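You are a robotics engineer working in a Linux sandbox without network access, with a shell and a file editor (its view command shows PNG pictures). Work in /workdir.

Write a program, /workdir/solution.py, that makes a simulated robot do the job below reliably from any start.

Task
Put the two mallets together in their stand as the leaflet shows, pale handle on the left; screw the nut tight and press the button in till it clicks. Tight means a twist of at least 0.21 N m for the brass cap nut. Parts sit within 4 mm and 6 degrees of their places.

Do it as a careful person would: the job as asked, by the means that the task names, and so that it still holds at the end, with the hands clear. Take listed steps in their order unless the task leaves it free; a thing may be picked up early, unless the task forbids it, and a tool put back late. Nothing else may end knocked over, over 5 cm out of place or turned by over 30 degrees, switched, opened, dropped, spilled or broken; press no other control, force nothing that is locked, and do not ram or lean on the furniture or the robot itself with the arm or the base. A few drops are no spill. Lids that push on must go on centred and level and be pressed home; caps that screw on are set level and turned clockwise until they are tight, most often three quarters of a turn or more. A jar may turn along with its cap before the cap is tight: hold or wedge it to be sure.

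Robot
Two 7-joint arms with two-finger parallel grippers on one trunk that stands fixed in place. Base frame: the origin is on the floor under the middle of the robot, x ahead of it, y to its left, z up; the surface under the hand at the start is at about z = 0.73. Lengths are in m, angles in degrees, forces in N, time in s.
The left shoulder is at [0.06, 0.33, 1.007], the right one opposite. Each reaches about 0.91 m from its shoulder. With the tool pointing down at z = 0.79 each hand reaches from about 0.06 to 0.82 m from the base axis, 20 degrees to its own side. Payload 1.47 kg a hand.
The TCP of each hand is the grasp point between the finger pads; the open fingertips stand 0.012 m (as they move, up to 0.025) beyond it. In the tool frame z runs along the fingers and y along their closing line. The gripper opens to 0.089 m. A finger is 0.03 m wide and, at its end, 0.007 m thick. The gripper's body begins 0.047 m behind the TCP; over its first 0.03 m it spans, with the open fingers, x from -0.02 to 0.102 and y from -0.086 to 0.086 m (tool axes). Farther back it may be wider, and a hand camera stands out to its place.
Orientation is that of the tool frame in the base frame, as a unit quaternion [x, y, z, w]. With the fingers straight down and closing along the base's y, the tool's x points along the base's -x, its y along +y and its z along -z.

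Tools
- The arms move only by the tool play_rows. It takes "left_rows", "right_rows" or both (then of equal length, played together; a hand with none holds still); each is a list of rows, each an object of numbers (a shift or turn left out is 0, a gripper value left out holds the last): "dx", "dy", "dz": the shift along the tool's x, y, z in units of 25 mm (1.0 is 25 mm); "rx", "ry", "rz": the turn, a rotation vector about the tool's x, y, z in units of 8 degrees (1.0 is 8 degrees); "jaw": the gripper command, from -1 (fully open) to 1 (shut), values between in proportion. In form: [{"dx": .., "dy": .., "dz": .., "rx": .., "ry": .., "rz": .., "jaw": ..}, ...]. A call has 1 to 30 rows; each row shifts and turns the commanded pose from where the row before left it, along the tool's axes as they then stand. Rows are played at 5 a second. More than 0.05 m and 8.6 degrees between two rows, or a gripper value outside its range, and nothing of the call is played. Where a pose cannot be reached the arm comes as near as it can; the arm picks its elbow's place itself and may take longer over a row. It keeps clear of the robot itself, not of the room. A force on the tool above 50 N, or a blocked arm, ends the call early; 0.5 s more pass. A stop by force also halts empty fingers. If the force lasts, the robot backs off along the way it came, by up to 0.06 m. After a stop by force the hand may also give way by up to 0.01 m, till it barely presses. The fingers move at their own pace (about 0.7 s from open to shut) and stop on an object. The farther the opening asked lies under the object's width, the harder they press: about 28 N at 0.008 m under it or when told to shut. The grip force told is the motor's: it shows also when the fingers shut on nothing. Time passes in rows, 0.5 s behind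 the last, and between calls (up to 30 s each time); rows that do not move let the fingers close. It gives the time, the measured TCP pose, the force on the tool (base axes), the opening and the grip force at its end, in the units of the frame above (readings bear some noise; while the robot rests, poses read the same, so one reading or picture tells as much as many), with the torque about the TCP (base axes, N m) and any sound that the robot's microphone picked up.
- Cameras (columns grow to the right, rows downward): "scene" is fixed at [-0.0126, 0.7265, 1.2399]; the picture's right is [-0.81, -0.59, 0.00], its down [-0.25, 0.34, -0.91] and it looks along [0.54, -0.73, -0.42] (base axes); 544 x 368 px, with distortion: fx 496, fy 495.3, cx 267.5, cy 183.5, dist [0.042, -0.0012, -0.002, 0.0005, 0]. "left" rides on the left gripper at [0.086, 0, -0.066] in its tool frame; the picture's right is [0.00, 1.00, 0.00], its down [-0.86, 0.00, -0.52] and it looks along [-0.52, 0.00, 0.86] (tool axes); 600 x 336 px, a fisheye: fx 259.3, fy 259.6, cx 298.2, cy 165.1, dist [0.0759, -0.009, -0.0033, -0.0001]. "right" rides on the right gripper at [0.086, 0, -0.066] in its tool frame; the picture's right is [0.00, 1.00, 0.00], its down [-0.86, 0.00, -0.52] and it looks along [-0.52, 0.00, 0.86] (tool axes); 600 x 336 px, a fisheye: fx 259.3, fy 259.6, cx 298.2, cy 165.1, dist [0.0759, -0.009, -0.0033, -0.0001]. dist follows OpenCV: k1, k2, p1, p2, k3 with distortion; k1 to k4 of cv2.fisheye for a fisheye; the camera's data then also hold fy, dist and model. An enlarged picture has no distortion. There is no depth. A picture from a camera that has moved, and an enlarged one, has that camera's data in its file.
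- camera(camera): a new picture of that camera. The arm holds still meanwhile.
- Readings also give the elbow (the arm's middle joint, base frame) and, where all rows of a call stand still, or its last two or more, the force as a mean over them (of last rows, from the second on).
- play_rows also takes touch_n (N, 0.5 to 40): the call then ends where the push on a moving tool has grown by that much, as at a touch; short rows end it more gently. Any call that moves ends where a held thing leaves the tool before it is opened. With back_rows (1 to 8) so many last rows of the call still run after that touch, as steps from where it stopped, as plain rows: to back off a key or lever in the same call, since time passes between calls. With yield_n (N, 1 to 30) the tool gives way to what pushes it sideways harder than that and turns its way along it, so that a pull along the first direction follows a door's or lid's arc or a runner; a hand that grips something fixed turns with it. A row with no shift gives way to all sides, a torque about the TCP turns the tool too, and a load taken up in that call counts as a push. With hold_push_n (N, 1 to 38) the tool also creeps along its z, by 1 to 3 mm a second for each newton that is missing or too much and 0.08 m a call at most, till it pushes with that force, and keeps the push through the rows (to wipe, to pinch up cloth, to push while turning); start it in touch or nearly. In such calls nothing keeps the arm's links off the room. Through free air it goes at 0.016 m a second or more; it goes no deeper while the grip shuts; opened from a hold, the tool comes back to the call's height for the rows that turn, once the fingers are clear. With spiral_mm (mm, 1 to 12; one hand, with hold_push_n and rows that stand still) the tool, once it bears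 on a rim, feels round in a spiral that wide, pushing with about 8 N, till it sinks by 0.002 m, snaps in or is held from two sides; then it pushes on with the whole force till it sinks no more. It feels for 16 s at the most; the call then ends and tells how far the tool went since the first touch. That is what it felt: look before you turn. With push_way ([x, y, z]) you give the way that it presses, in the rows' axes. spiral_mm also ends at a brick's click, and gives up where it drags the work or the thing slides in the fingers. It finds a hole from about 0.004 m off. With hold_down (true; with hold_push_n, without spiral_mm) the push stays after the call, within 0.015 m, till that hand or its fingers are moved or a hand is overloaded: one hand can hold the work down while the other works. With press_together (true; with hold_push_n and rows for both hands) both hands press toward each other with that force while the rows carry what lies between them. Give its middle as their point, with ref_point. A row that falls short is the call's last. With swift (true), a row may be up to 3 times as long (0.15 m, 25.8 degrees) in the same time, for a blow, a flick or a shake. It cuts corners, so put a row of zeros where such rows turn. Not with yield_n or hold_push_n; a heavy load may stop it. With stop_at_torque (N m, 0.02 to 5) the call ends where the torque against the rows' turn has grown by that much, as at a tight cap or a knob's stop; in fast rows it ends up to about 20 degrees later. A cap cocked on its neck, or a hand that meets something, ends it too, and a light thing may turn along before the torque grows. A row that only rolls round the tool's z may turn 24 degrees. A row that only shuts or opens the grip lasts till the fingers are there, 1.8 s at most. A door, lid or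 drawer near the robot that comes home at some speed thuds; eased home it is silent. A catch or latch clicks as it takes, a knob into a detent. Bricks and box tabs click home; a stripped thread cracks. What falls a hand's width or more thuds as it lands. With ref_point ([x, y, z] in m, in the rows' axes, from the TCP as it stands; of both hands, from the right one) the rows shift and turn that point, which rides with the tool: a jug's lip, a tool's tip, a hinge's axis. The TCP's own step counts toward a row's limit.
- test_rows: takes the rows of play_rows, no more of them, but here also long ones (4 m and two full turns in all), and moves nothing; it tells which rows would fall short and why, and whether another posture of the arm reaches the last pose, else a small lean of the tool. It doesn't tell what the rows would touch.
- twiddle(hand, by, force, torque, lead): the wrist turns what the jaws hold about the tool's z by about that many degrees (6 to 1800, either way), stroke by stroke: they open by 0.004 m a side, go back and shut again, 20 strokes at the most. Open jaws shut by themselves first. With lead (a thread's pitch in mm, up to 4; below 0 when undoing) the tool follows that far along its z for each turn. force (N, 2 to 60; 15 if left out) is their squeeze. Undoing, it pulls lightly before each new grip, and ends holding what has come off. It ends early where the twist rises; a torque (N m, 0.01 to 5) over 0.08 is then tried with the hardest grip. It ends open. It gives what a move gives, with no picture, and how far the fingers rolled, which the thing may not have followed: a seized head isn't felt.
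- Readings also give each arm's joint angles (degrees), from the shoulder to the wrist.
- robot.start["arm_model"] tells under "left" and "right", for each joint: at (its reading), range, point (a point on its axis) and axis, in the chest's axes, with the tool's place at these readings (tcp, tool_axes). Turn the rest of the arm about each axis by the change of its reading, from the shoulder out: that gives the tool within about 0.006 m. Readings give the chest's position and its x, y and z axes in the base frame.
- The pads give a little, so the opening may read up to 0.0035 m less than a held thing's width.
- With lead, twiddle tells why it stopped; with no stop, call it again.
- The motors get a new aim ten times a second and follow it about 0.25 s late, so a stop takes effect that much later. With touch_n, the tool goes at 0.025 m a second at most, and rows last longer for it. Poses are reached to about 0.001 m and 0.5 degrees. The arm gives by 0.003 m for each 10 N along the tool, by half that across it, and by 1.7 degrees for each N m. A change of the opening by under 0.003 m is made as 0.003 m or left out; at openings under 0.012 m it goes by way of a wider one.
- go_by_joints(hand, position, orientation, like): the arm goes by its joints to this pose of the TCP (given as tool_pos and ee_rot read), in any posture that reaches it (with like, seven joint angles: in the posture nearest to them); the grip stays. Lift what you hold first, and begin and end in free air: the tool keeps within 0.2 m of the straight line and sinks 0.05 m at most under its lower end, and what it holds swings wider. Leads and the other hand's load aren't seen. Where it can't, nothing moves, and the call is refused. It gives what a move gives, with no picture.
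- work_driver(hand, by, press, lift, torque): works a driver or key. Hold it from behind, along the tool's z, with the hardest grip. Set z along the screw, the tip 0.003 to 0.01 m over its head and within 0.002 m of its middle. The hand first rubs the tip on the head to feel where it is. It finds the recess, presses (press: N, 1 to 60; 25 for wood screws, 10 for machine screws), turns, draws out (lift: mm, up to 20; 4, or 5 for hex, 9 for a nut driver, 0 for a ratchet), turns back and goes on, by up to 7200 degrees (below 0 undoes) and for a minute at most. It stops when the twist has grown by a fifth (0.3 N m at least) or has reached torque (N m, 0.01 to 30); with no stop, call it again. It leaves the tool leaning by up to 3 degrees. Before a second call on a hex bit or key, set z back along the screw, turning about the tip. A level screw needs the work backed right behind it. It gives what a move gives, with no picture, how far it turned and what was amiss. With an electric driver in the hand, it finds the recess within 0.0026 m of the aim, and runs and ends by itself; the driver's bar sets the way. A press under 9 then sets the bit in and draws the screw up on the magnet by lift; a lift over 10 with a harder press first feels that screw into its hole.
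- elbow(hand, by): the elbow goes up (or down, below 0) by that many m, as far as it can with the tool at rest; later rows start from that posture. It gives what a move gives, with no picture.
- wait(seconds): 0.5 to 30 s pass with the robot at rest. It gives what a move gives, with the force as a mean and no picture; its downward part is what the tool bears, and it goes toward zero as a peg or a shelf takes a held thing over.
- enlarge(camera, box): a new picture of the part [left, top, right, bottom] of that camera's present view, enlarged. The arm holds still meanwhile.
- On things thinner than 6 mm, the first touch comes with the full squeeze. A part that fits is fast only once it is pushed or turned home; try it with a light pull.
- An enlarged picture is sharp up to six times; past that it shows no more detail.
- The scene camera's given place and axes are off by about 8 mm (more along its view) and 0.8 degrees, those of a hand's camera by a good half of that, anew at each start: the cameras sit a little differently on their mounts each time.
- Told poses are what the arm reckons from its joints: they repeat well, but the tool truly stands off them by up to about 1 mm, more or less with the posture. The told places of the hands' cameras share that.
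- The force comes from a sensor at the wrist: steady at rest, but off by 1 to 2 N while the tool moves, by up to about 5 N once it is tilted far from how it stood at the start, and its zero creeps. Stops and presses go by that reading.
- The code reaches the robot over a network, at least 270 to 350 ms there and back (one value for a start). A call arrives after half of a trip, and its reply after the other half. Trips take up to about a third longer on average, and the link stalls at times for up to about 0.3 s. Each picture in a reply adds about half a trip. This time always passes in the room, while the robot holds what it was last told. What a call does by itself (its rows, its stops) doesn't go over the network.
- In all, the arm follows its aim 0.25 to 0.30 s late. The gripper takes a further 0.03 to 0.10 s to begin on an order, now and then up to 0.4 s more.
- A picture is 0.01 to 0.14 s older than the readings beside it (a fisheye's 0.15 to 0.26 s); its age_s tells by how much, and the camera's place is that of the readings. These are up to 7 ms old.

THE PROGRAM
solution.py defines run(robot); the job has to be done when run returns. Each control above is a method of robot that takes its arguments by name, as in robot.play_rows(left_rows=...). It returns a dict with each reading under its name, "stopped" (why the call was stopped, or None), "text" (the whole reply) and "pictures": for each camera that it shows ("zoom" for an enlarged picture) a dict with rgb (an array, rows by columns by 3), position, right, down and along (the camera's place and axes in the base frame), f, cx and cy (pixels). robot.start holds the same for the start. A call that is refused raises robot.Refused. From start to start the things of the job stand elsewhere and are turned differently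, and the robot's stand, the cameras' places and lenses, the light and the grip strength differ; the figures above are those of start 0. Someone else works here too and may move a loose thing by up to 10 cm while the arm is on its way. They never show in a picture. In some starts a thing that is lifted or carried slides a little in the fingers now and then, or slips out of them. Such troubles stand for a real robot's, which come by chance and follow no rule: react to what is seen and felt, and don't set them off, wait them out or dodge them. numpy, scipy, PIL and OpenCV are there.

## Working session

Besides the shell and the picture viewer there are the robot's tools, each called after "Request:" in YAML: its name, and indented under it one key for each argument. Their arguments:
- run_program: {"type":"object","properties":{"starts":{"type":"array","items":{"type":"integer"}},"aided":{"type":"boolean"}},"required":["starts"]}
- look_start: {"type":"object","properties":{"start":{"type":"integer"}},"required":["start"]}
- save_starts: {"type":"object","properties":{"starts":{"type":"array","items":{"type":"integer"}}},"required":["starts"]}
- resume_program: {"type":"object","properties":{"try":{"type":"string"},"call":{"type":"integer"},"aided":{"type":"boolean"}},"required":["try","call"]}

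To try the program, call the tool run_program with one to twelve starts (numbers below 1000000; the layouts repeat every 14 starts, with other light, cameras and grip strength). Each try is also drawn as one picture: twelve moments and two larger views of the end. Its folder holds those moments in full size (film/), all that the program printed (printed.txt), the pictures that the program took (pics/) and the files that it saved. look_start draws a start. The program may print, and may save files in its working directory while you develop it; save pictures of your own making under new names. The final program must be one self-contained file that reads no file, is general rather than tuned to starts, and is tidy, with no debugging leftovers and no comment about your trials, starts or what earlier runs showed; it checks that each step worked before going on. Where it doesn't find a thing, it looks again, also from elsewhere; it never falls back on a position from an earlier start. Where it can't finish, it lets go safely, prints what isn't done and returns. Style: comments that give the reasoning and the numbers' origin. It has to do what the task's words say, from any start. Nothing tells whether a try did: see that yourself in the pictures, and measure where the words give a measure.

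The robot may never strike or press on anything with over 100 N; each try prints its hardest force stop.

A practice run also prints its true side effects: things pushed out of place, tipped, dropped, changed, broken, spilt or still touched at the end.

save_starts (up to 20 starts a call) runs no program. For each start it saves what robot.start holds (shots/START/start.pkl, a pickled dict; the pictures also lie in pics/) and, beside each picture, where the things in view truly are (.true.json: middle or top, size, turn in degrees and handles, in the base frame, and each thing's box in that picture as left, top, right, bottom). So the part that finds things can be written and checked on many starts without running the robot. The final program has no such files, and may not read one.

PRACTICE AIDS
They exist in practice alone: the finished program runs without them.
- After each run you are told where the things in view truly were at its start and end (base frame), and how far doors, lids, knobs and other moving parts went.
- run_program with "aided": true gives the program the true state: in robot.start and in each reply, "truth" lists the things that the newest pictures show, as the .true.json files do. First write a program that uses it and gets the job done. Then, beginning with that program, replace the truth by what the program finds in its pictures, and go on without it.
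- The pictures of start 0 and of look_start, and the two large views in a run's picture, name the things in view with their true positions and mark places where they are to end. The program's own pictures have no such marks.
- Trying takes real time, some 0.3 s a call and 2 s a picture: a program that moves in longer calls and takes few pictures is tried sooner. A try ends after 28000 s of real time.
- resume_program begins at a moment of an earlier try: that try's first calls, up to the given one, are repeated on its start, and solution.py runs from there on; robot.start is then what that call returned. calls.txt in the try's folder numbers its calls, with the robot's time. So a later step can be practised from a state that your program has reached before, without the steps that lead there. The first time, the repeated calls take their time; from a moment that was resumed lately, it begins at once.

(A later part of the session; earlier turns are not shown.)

Request:
run_program:
  starts: [194,195,196,197,198,199,200,201,202,203,204,205]

```text
start 194: the program ran to its end; ended at 1217 s after 440 calls; force stops 0; side effects: none; picture: runs/048_start194/film.png
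truly, at the start (base frame, m): pale studded handle middle [0.711, 0.357, 0.758], turned -83.0 degrees; brass ferrule middle [0.584, -0.062, 0.757], turned -96.0 degrees; dark tapered head middle [0.54, 0.102, 0.767], turned -89.0 degrees; brown bored handle middle [0.684, 0.424, 0.758], turned -83.0 degrees; brass ferrule middle [0.579, -0.111, 0.757], turned -96.0 degrees; pale cross head middle [0.837, -0.152, 0.753], turned -37.0 degrees; brass cap nut middle [0.575, -0.158, 0.758], turned -96.0 degrees; dark wooden button middle [0.81, -0.017, 0.742], turned -1.0 degrees; fittings block middle [0.577, -0.133, 0.74], turned -96.0 degrees; pale segment middle [0.575, -0.419, 0.741], turned -80.0 degrees; handle cradle middle [0.668, 0.387, 0.741], turned -83.0 degrees
truly, at the end (base frame, m): pale studded handle middle [0.725, 0.229, 0.847], turned -165.0 degrees; brass ferrule middle [0.726, 0.11, 0.865], turned -60.0 degrees; dark tapered head middle [0.725, 0.229, 0.909], turned 168.0 degrees; brown bored handle middle [0.725, 0.11, 0.828], turned -105.0 degrees; brass ferrule middle [0.725, 0.229, 0.865], turned 157.0 degrees; pale cross head middle [0.725, 0.11, 0.895], turned 90.0 degrees; brass cap nut middle [0.725, 0.229, 0.955], turned -171.0 degrees; dark wooden button middle [0.725, 0.11, 0.918], turned 9.0 degrees; pale segment middle [0.575, -0.419, 0.741], turned -80.0 degrees; pale segment middle [0.575, -0.497, 0.741], turned -106.0 degrees; pale segment middle [0.647, -0.419, 0.741], turned -82.0 degrees; dark segment middle [0.575, -0.575, 0.741], turned -91.0 degrees; fittings block middle [0.577, -0.133, 0.74], turned -96.0 degrees; handle cradle middle [0.668, 0.387, 0.741], turned -83.0 degrees; red segment middle [0.647, -0.497,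 0.741], turned -115.0 degrees
Setback: the first ferrule slipped out of the fingers.
Setback: the second ferrule slipped out of the fingers.
Setback: the cap nut slipped out of the fingers.
Setback: there is no way to place the button as it lies in the fingers.
Both mallets stand assembled; the nut is tight, the button in.

start 195: the program ran to its end; ended at 798 s after 279 calls; force stops 0; side effects: none; picture: runs/048_start195/film.png
truly, at the start (base frame, m): pale studded handle middle [0.579, 0.322, 0.758], turned -79.0 degrees; brass ferrule middle [0.483, -0.138, 0.757], turned -73.0 degrees; dark tapered head middle [0.459, 0.158, 0.767], turned 172.0 degrees; brown bored handle middle [0.547, 0.387, 0.758], turned -79.0 degrees; brass ferrule middle [0.497, -0.186, 0.757], turned -73.0 degrees; pale cross head middle [0.642, -0.172, 0.753], turned -20.0 degrees; brass cap nut middle [0.51, -0.231, 0.758], turned -73.0 degrees; dark wooden button middle [0.493, -0.035, 0.742], turned 112.0 degrees; fittings block middle [0.503, -0.207, 0.74], turned -73.0 degrees; handle cradle middle [0.534, 0.349, 0.741], turned -79.0 degrees; pale segment middle [0.425, -0.469, 0.741], turned -80.0 degrees; pale segment middle [0.497, -0.469, 0.741], turned -82.0 degrees
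truly, at the end (base frame, m): pale studded handle middle [0.575, 0.179, 0.847], turned -29.0 degrees; brass ferrule middle [0.575, 0.179, 0.865], turned -126.0 degrees; dark tapered head middle [0.575, 0.179, 0.909], turned 117.0 degrees; brown bored handle middle [0.575, 0.06, 0.828], turned -30.0 degrees; brass ferrule middle [0.575, 0.06, 0.865], turned -73.0 degrees; pale cross head middle [0.575, 0.06, 0.895], turned 91.0 degrees; brass cap nut middle [0.575, 0.179, 0.955], turned -99.0 degrees; dark wooden button middle [0.575, 0.06, 0.918], turned 113.0 degrees; pale segment middle [0.425, -0.469, 0.741], turned -80.0 degrees; pale segment middle [0.497, -0.469, 0.741], turned -82.0 degrees; handle cradle middle [0.534, 0.349, 0.741], turned -79.0 degrees; pale segment middle [0.425, -0.547, 0.741], turned -106.0 degrees; fittings block middle [0.503, -0.207, 0.74], turned -73.0 degrees; red segment middle [0.497, -0.547, 0.741], turned -115.0 degrees; dark segment middle [0.425, -0.625, 0.741], turned -91.0 degrees; pale segment middle [0.497, -0.625, 0.741], turned -108.0 degrees
Both mallets stand assembled; the nut is tight, the button in.

start 196: the program ran to its end; ended at 1132 s after 413 calls; force stops 0; side effects: none; picture: runs/048_start196/film.png
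truly, at the start (base frame, m): pale studded handle middle [0.548, 0.295, 0.758], turned -116.0 degrees; brass ferrule middle [0.52, -0.163, 0.757], turned -85.0 degrees; dark tapered head middle [0.509, -0.011, 0.767], turned -11.0 degrees; brown bored handle middle [0.562, 0.366, 0.758], turned -116.0 degrees; brass ferrule middle [0.525, -0.213, 0.757], turned -85.0 degrees; pale cross head middle [0.691, -0.347, 0.753], turned -173.0 degrees; brass cap nut middle [0.529, -0.26, 0.758], turned -85.0 degrees; dark wooden button middle [0.452, -0.213, 0.742], turned 68.0 degrees; fittings block middle [0.527, -0.235, 0.74], turned -85.0 degrees; handle cradle middle [0.528, 0.344, 0.741], turned -116.0 degrees; pale segment middle [0.475, -0.519, 0.741], turned -80.0 degrees
truly, at the end (base frame, m): pale studded handle middle [0.625, 0.129, 0.847], turned -65.0 degrees; brass ferrule middle [0.626, 0.129, 0.865], turned -126.0 degrees; dark tapered head middle [0.626, 0.129, 0.909], turned 88.0 degrees; brown bored handle middle [0.625, 0.01, 0.828], turned -45.0 degrees; brass ferrule middle [0.625, 0.01, 0.865], turned -85.0 degrees; pale cross head middle [0.625, 0.011, 0.895], turned -90.0 degrees; brass cap nut middle [0.625, 0.129, 0.955], turned -144.0 degrees; dark wooden button middle [0.625, 0.01, 0.918], turned 68.0 degrees; handle cradle middle [0.529, 0.344, 0.741], turned -116.0 degrees; pale segment middle [0.475, -0.519, 0.741], turned -80.0 degrees; fittings block middle [0.527, -0.235, 0.74], turned -85.0 degrees; pale segment middle [0.547, -0.519, 0.741], turned -82.0 degrees; pale segment middle [0.475, -0.597, 0.741], turned -106.0 degrees; red segment middle [0.547, -0.597, 0.741], turned -115.0 degrees
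Setback: the dark head slipped out of the fingers.
Setback: the cap nut slipped out of the fingers.
Setback: the cap nut is not where it was seen.
Both mallets stand assembled; the nut is tight, the button in.

start 197: the program ran to its end; ended at 797 s after 300 calls; force stops 0; side effects: none; picture: runs/048_start197/film.png
truly, at the start (base frame, m): pale studded handle middle [0.589, 0.324, 0.758], turned -55.0 degrees; brass ferrule middle [0.516, -0.127, 0.757], turned -85.0 degrees; dark tapered head middle [0.444, 0.007, 0.767], turned -95.0 degrees; brown bored handle middle [0.534, 0.37, 0.758], turned -55.0 degrees; brass ferrule middle [0.52, -0.177, 0.757], turned -85.0 degrees; pale cross head middle [0.695, -0.049, 0.753], turned -75.0 degrees; brass cap nut middle [0.524, -0.224, 0.758], turned -85.0 degrees; dark wooden button middle [0.748, -0.169, 0.742], turned -90.0 degrees; fittings block middle [0.522, -0.199, 0.74], turned -85.0 degrees; handle cradle middle [0.537, 0.33, 0.741], turned -55.0 degrees; pale segment middle [0.547, -0.519, 0.741], turned -82.0 degrees; pale segment middle [0.475, -0.519, 0.741], turned -80.0 degrees; red segment middle [0.547, -0.597, 0.741], turned -115.0 degrees; pale segment middle [0.475, -0.597, 0.741], turned -106.0 degrees
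truly, at the end (base frame, m): pale studded handle middle [0.625, 0.13, 0.847], turned -43.0 degrees; brass ferrule middle [0.625, 0.009, 0.865], turned -85.0 degrees; dark tapered head middle [0.625, 0.129, 0.909], turned -109.0 degrees; brown bored handle middle [0.625, 0.01, 0.828], turned -45.0 degrees; brass ferrule middle [0.625, 0.129, 0.865], turned -101.0 degrees; pale cross head middle [0.625, 0.01, 0.895], turned -91.0 degrees; brass cap nut middle [0.625, 0.13, 0.955], turned -110.0 degrees; dark wooden button middle [0.625, 0.01, 0.918], turned -90.0 degrees; handle cradle middle [0.537, 0.33, 0.741], turned -55.0 degrees; pale segment middle [0.475, -0.519, 0.741], turned -80.0 degrees; fittings block middle [0.522, -0.199, 0.74], turned -85.0 degrees; pale segment middle [0.547, -0.519, 0.741], turned -82.0 degrees; pale segment middle [0.475, -0.597, 0.741], turned -106.0 degrees; red segment middle [0.547, -0.597, 0.741], turned -115.0 degrees
Both mallets stand assembled; the nut is tight, the button in.

start 198: the program ran to its end; ended at 945 s after 347 calls; force stops 0; side effects: none; picture: runs/048_start198/film.png
truly, at the start (base frame, m): pale studded handle middle [0.67, 0.266, 0.758], turned -106.0 degrees; brass ferrule middle [0.599, -0.171, 0.757], turned -82.0 degrees; dark tapered head middle [0.612, 0.005, 0.767], turned -70.0 degrees; brown bored handle middle [0.671, 0.338, 0.758], turned -106.0 degrees; brass ferrule middle [0.606, -0.22, 0.757], turned -82.0 degrees; pale cross head middle [0.746, -0.287, 0.753], turned -54.0 degrees; brass cap nut middle [0.612, -0.267, 0.758], turned -82.0 degrees; dark wooden button middle [0.536, -0.437, 0.742], turned -2.0 degrees; fittings block middle [0.609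, -0.242, 0.74], turned -82.0 degrees; handle cradle middle [0.642, 0.31, 0.741], turned -106.0 degrees
truly, at the end (base frame, m): pale studded handle middle [0.675, 0.08, 0.847], turned -133.0 degrees; brass ferrule middle [0.675, 0.08, 0.865], turned 155.0 degrees; dark tapered head middle [0.675, 0.08, 0.909], turned 76.0 degrees; brown bored handle middle [0.675, -0.04, 0.828], turned -119.0 degrees; brass ferrule middle [0.674, -0.04, 0.865], turned -82.0 degrees; pale cross head middle [0.675, -0.04, 0.895], turned 90.0 degrees; brass cap nut middle [0.675, 0.08, 0.955], turned -64.0 degrees; dark wooden button middle [0.675, -0.04, 0.918], turned -2.0 degrees; pale segment middle [0.525, -0.569, 0.741], turned -80.0 degrees; fittings block middle [0.609, -0.242, 0.74], turned -82.0 degrees; handle cradle middle [0.642, 0.31, 0.741], turned -106.0 degrees; pale segment middle [0.597, -0.569, 0.741], turned -82.0 degrees
Setback: the cap nut is not where it was seen.
Both mallets stand assembled; the nut is tight, the button in.

start 199: the program ran to its end; ended at 958 s after 339 calls; force stops 0; side effects: none; picture: runs/048_start199/film.png
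truly, at the start (base frame, m): pale studded handle middle [0.535, 0.274, 0.758], turned -119.0 degrees; brass ferrule middle [0.529, -0.132, 0.757], turned -89.0 degrees; dark tapered head middle [0.439, -0.287, 0.767], turned -33.0 degrees; brown bored handle middle [0.553, 0.345, 0.758], turned -119.0 degrees; brass ferrule middle [0.529, -0.182, 0.757], turned -89.0 degrees; pale cross head middle [0.641, -0.188, 0.753], turned 153.0 degrees; brass cap nut middle [0.529, -0.229, 0.758], turned -89.0 degrees; dark wooden button middle [0.495, -0.385, 0.742], turned 5.0 degrees; handle cradle middle [0.518, 0.324, 0.741], turned -119.0 degrees; fittings block middle [0.529, -0.204, 0.74], turned -89.0 degrees; pale segment middle [0.475, -0.519, 0.741], turned -80.0 degrees; pale segment middle [0.547, -0.519, 0.741], turned -82.0 degrees; mallet leaflet middle [0.849, 0.001, 0.863], turned -87.0 degrees
truly, at the end (base frame, m): pale studded handle middle [0.625, 0.131, 0.847], turned -51.0 degrees; brass ferrule middle [0.626, 0.131, 0.865], turned 160.0 degrees; dark tapered head middle [0.625, 0.13, 0.909], turned -114.0 degrees; brown bored handle middle [0.625, 0.01, 0.828], turned -45.0 degrees; brass ferrule middle [0.625, 0.01, 0.865], turned -104.0 degrees; pale cross head middle [0.625, 0.01, 0.895], turned -91.0 degrees; brass cap nut middle [0.625, 0.13, 0.955], turned -139.0 degrees; dark wooden button middle [0.625, 0.01, 0.918], turned 4.0 degrees; handle cradle middle [0.518, 0.324, 0.741], turned -119.0 degrees; pale segment middle [0.475, -0.519, 0.741], turned -80.0 degrees; fittings block middle [0.529, -0.204, 0.74], turned -89.0 degrees; pale segment middle [0.547, -0.519, 0.741], turned -82.0 degrees; pale segment middle [0.475, -0.597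, 0.741], turned -106.0 degrees; red segment middle [0.547, -0.597, 0.741], turned -115.0 degrees
Both mallets stand assembled; the nut is tight, the button in.

start 200: the program ran to its end; ended at 832 s after 296 calls; force stops 0; side effects: none; picture: runs/048_start200/film.png
truly, at the start (base frame, m): pale studded handle middle [0.532, 0.348, 0.758], turned -91.0 degrees; brass ferrule middle [0.621, -0.121, 0.757], turned -114.0 degrees; dark tapered head middle [0.713, -0.173, 0.767], turned -48.0 degrees; brown bored handle middle [0.514, 0.418, 0.758], turned -91.0 degrees; brass ferrule middle [0.6, -0.167, 0.757], turned -114.0 degrees; pale cross head middle [0.459, -0.022, 0.753], turned 65.0 degrees; brass cap nut middle [0.581, -0.21, 0.758], turned -114.0 degrees; dark wooden button middle [0.546, 0.012, 0.742], turned 24.0 degrees; fittings block middle [0.591, -0.187, 0.74], turned -114.0 degrees; pale segment middle [0.475, -0.469, 0.741], turned -80.0 degrees; handle cradle middle [0.493, 0.383, 0.741], turned -91.0 degrees; pale segment middle [0.547, -0.469, 0.741], turned -82.0 degrees; pale segment middle [0.475, -0.547, 0.741], turned -106.0 degrees; red segment middle [0.547, -0.547, 0.741], turned -115.0 degrees; mallet leaflet middle [0.835, 0.214, 0.863], turned -85.0 degrees
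truly, at the end (base frame, m): pale studded handle middle [0.626, 0.18, 0.847], turned -26.0 degrees; brass ferrule middle [0.625, 0.18, 0.865], turned 154.0 degrees; dark tapered head middle [0.625, 0.18, 0.909], turned -113.0 degrees; brown bored handle middle [0.625, 0.06, 0.828], turned -45.0 degrees; brass ferrule middle [0.625, 0.061, 0.865], turned -114.0 degrees; pale cross head middle [0.625, 0.06, 0.895], turned 90.0 degrees; brass cap nut middle [0.626, 0.18, 0.955], turned -140.0 degrees; dark wooden button middle [0.625, 0.06, 0.918], turned 24.0 degrees; handle cradle middle [0.493, 0.383, 0.741], turned -91.0 degrees; pale segment middle [0.475, -0.469, 0.741], turned -80.0 degrees; pale segment middle [0.547, -0.469, 0.741], turned -82.0 degrees; pale segment middle [0.475, -0.547, 0.741], turned -106.0 degrees; red segment middle [0.547, -0.547, 0.741], turned -115.0 degrees; dark segment middle [0.475, -0.625, 0.741], turned -91.0 degrees; fittings block middle [0.591, -0.187, 0.74], turned -114.0 degrees
Both mallets stand assembled; the nut is tight, the button in.

start 201: the program ran to its end; ended at 1026 s after 368 calls; force stops 0; side effects: none; picture: runs/048_start201/film.png
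truly, at the start (base frame, m): pale studded handle middle [0.598, 0.279, 0.758], turned -116.0 degrees; brass ferrule middle [0.665, -0.222, 0.757], turned -100.0 degrees; dark tapered head middle [0.739, 0.036, 0.767], turned -174.0 degrees; brown bored handle middle [0.612, 0.35, 0.758], turned -116.0 degrees; brass ferrule middle [0.656, -0.271, 0.757], turned -100.0 degrees; pale cross head middle [0.538, -0.093, 0.753], turned -37.0 degrees; brass cap nut middle [0.648, -0.317, 0.758], turned -100.0 degrees; dark wooden button middle [0.499, -0.413, 0.742], turned 35.0 degrees; handle cradle middle [0.578, 0.328, 0.741], turned -116.0 degrees; fittings block middle [0.653, -0.292, 0.74], turned -100.0 degrees
truly, at the end (base frame, m): pale studded handle middle [0.674, 0.08, 0.847], turned 160.0 degrees; brass ferrule middle [0.674, 0.08, 0.865], turned 63.0 degrees; dark tapered head middle [0.674, 0.08, 0.909], turned 45.0 degrees; brown bored handle middle [0.675, -0.04, 0.828], turned -120.0 degrees; brass ferrule middle [0.675, -0.04, 0.865], turned -103.0 degrees; pale cross head middle [0.675, -0.04, 0.895], turned 90.0 degrees; brass cap nut middle [0.674, 0.08, 0.955], turned 142.0 degrees; dark wooden button middle [0.675, -0.04, 0.918], turned 35.0 degrees; handle cradle middle [0.578, 0.328, 0.741], turned -116.0 degrees; pale segment middle [0.525, -0.569, 0.741], turned -80.0 degrees; fittings block middle [0.653, -0.292, 0.74], turned -100.0 degrees; pale segment middle [0.597, -0.569, 0.741], turned -82.0 degrees
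Setback: the cross head slipped out of the fingers.
Both mallets stand assembled; the nut is tight, the button in.

start 202: the program ran to its end; ended at 903 s after 320 calls; force stops 0; side effects: none; picture: runs/048_start202/film.png
truly, at the start (base frame, m): pale studded handle middle [0.693, 0.236, 0.758], turned -121.0 degrees; brass ferrule middle [0.619, -0.211, 0.757], turned -107.0 degrees; dark tapered head middle [0.555, -0.067, 0.767], turned 78.0 degrees; brown bored handle middle [0.713, 0.305, 0.758], turned -121.0 degrees; brass ferrule middle [0.604, -0.259, 0.757], turned -107.0 degrees; pale cross head middle [0.487, -0.318, 0.753], turned 99.0 degrees; brass cap nut middle [0.59, -0.304, 0.758], turned -107.0 degrees; dark wooden button middle [0.658, -0.101, 0.75], turned -86.0 degrees; fittings block middle [0.598, -0.28, 0.74], turned -107.0 degrees; pale segment middle [0.597, -0.569, 0.741], turned -82.0 degrees; pale segment middle [0.525, -0.569, 0.741], turned -80.0 degrees; red segment middle [0.597, -0.647, 0.741], turned -115.0 degrees; pale segment middle [0.525, -0.647, 0.741], turned -106.0 degrees
truly, at the end (base frame, m): pale studded handle middle [0.675, 0.08, 0.847], turned 113.0 degrees; brass ferrule middle [0.675, 0.08, 0.865], turned 77.0 degrees; dark tapered head middle [0.675, 0.08, 0.909], turned -39.0 degrees; brown bored handle middle [0.675, -0.04, 0.828], turned -119.0 degrees; brass ferrule middle [0.675, -0.04, 0.865], turned -107.0 degrees; pale cross head middle [0.675, -0.04, 0.895], turned -90.0 degrees; brass cap nut middle [0.675, 0.08, 0.955], turned 169.0 degrees; dark wooden button middle [0.675, -0.04, 0.918], turned -85.0 degrees; fittings block middle [0.598, -0.28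, 0.74], turned -107.0 degrees; pale segment middle [0.525, -0.569, 0.741], turned -80.0 degrees; pale segment middle [0.597, -0.569, 0.741], turned -82.0 degrees
Both mallets stand assembled; the nut is tight, the button in.

start 203: the program ran to its end; ended at 852 s after 299 calls; force stops 0; side effects: none; picture: runs/048_start203/film.png
truly, at the start (base frame, m): pale studded handle middle [0.558, 0.259, 0.758], turned -90.0 degrees; brass ferrule middle [0.457, -0.059, 0.757], turned -72.0 degrees; dark tapered head middle [0.606, -0.137, 0.767], turned 38.0 degrees; brown bored handle middle [0.539, 0.329, 0.758], turned -90.0 degrees; brass ferrule middle [0.473, -0.107, 0.757], turned -72.0 degrees; pale cross head middle [0.744, -0.256, 0.753], turned 79.0 degrees; brass cap nut middle [0.487, -0.151, 0.758], turned -72.0 degrees; dark wooden button middle [0.573, -0.014, 0.742], turned -10.0 degrees; handle cradle middle [0.519, 0.294, 0.741], turned -90.0 degrees; fittings block middle [0.479, -0.128, 0.74], turned -72.0 degrees; mallet leaflet middle [0.848, 0.061, 0.863], turned -86.0 degrees
truly, at the end (base frame, m): pale studded handle middle [0.625, 0.129, 0.847], turned -153.0 degrees; brass ferrule middle [0.625, 0.009, 0.865], turned -74.0 degrees; dark tapered head middle [0.625, 0.129, 0.909], turned -154.0 degrees; brown bored handle middle [0.625, 0.01, 0.828], turned -46.0 degrees; brass ferrule middle [0.625, 0.129, 0.865], turned 99.0 degrees; pale cross head middle [0.625, 0.009, 0.895], turned 89.0 degrees; brass cap nut middle [0.625, 0.129, 0.955], turned 150.0 degrees; dark wooden button middle [0.625, 0.01, 0.918], turned -11.0 degrees; handle cradle middle [0.519, 0.294, 0.741], turned -90.0 degrees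; pale segment middle [0.475, -0.519, 0.741], turned -80.0 degrees; pale segment middle [0.547, -0.519, 0.741], turned -82.0 degrees; pale segment middle [0.475, -0.597, 0.741], turned -106.0 degrees; fittings block middle [0.479, -0.128, 0.74], turned -72.0 degrees; red segment middle [0.547, -0.597, 0.741], turned -115.0 degrees
Both mallets stand assembled; the nut is tight, the button in.

start 204: the program ran to its end; ended at 900 s after 309 calls; force stops 0; side effects: none; picture: runs/048_start204/film.png
truly, at the start (base frame, m): pale studded handle middle [0.602, 0.343, 0.758], turned -60.0 degrees; brass ferrule middle [0.559, -0.004, 0.757], turned -85.0 degrees; dark tapered head middle [0.774, 0.1, 0.767], turned 27.0 degrees; brown bored handle middle [0.551, 0.395, 0.758], turned -60.0 degrees; brass ferrule middle [0.563, -0.054, 0.757], turned -85.0 degrees; pale cross head middle [0.577, -0.251, 0.753], turned 9.0 degrees; brass cap nut middle [0.568, -0.1, 0.758], turned -85.0 degrees; dark wooden button middle [0.479, -0.088, 0.742], turned -103.0 degrees; handle cradle middle [0.551, 0.354, 0.741], turned -60.0 degrees; fittings block middle [0.565, -0.076, 0.74], turned -85.0 degrees
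truly, at the end (base frame, m): pale studded handle middle [0.675, 0.23, 0.847], turned 54.0 degrees; brass ferrule middle [0.676, 0.11, 0.865], turned -87.0 degrees; dark tapered head middle [0.675, 0.23, 0.909], turned 149.0 degrees; brown bored handle middle [0.675, 0.11, 0.828], turned -46.0 degrees; brass ferrule middle [0.675, 0.23, 0.865], turned -10.0 degrees; pale cross head middle [0.676, 0.11, 0.895], turned 90.0 degrees; brass cap nut middle [0.675, 0.23, 0.955], turned 141.0 degrees; dark wooden button middle [0.675, 0.11, 0.918], turned -104.0 degrees; pale segment middle [0.525, -0.419, 0.741], turned -80.0 degrees; handle cradle middle [0.551, 0.354, 0.741], turned -60.0 degrees; pale segment middle [0.525, -0.497, 0.741], turned -106.0 degrees; pale segment middle [0.597, -0.419, 0.741], turned -82.0 degrees; dark segment middle [0.525, -0.575, 0.741], turned -91.0 degrees; red segment middle [0.597, -0.497, 0.741], turned -115.0 degrees
Setback: the fingers shut to 0 mm on the cap nut.
Both mallets stand assembled; the nut is tight, the button in.

start 205: the program ran to its end; ended at 828 s after 302 calls; force stops 0; side effects: none; picture: runs/048_start205/film.png
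truly, at the start (base frame, m): pale studded handle middle [0.555, 0.187, 0.758], turned -86.0 degrees; brass ferrule middle [0.459, -0.202, 0.757], turned -94.0 degrees; dark tapered head middle [0.502, 0.033, 0.767], turned 136.0 degrees; brown bored handle middle [0.531, 0.255, 0.758], turned -86.0 degrees; brass ferrule middle [0.456, -0.252, 0.757], turned -94.0 degrees; pale cross head middle [0.762, -0.355, 0.753], turned -97.0 degrees; brass cap nut middle [0.453, -0.299, 0.758], turned -94.0 degrees; dark wooden button middle [0.562, -0.168, 0.742], turned 70.0 degrees; fittings block middle [0.454, -0.274, 0.74], turned -94.0 degrees; handle cradle middle [0.513, 0.219, 0.741], turned -86.0 degrees; pale segment middle [0.475, -0.569, 0.741], turned -80.0 degrees; pale segment middle [0.547, -0.569, 0.741], turned -82.0 degrees
truly, at the end (base frame, m): pale studded handle middle [0.624, 0.08, 0.847], turned 150.0 degrees; brass ferrule middle [0.625, 0.08, 0.865], turned -95.0 degrees; dark tapered head middle [0.625, 0.08, 0.909], turned 118.0 degrees; brown bored handle middle [0.625, -0.04, 0.828], turned -106.0 degrees; brass ferrule middle [0.625, -0.04, 0.865], turned -109.0 degrees; pale cross head middle [0.625, -0.04, 0.895], turned -90.0 degrees; brass cap nut middle [0.624, 0.08, 0.955], turned -121.0 degrees; dark wooden button middle [0.625, -0.04, 0.918], turned 70.0 degrees; fittings block middle [0.454, -0.274, 0.74], turned -94.0 degrees; handle cradle middle [0.513, 0.219, 0.741], turned -86.0 degrees; pale segment middle [0.475, -0.569, 0.741], turned -80.0 degrees; pale segment middle [0.547, -0.569, 0.741], turned -82.0 degrees; pale segment middle [0.475, -0.647, 0.741], turned -106.0 degrees
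Both mallets stand assembled; the nut is tight, the button in.
```

```bash
cd /workdir; ls runs/048_start194; cat runs/048_start195/printed.txt; tail -45 runs/048_start195/calls.txt | cut -c1-260
```

```text
calls.txt
film
film.png
pics
printed.txt
solution.py
Both mallets stand assembled; the nut is tight, the button in.
235 698.5 s play_rows
236 702.6 s play_rows
237 703.7 s play_rows
238 704.8 s play_rows
239 705.9 s play_rows
240 707.0 s play_rows
241 708.5 s play_rows
242 711.7 s play_rows
243 713.8 s go_by_joints
244 716.1 s go_by_joints
245 717.4 s go_by_joints
246 717.8 s enlarge
247 718.5 s enlarge
248 723.4 s play_rows
249 724.6 s play_rows
250 725.7 s play_rows
251 726.8 s play_rows
252 727.9 s play_rows
253 730.1 s play_rows
254 735.0 s play_rows
255 737.9 s play_rows
256 738.3 s enlarge
257 740.0 s play_rows
258 742.6 s play_rows
259 743.0 s enlarge
260 752.2 s play_rows
261 753.4 s go_by_joints
262 755.2 s play_rows
263 756.3 s play_rows
264 758.7 s play_rows
265 761.6 s play_rows
266 764.5 s play_rows
267 767.1 s play_rows
268 768.6 s play_rows
269 770.4 s play_rows
270 770.8 s enlarge
271 778.1 s go_by_joints
272 780.3 s go_by_joints
273 781.4 s go_by_joints
274 784.1 s play_rows
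275 784.5 s enlarge
276 786.4 s enlarge
277 793.0 s wait
278 795.8 s go_by_joints
279 798.3 s go_by_joints
```

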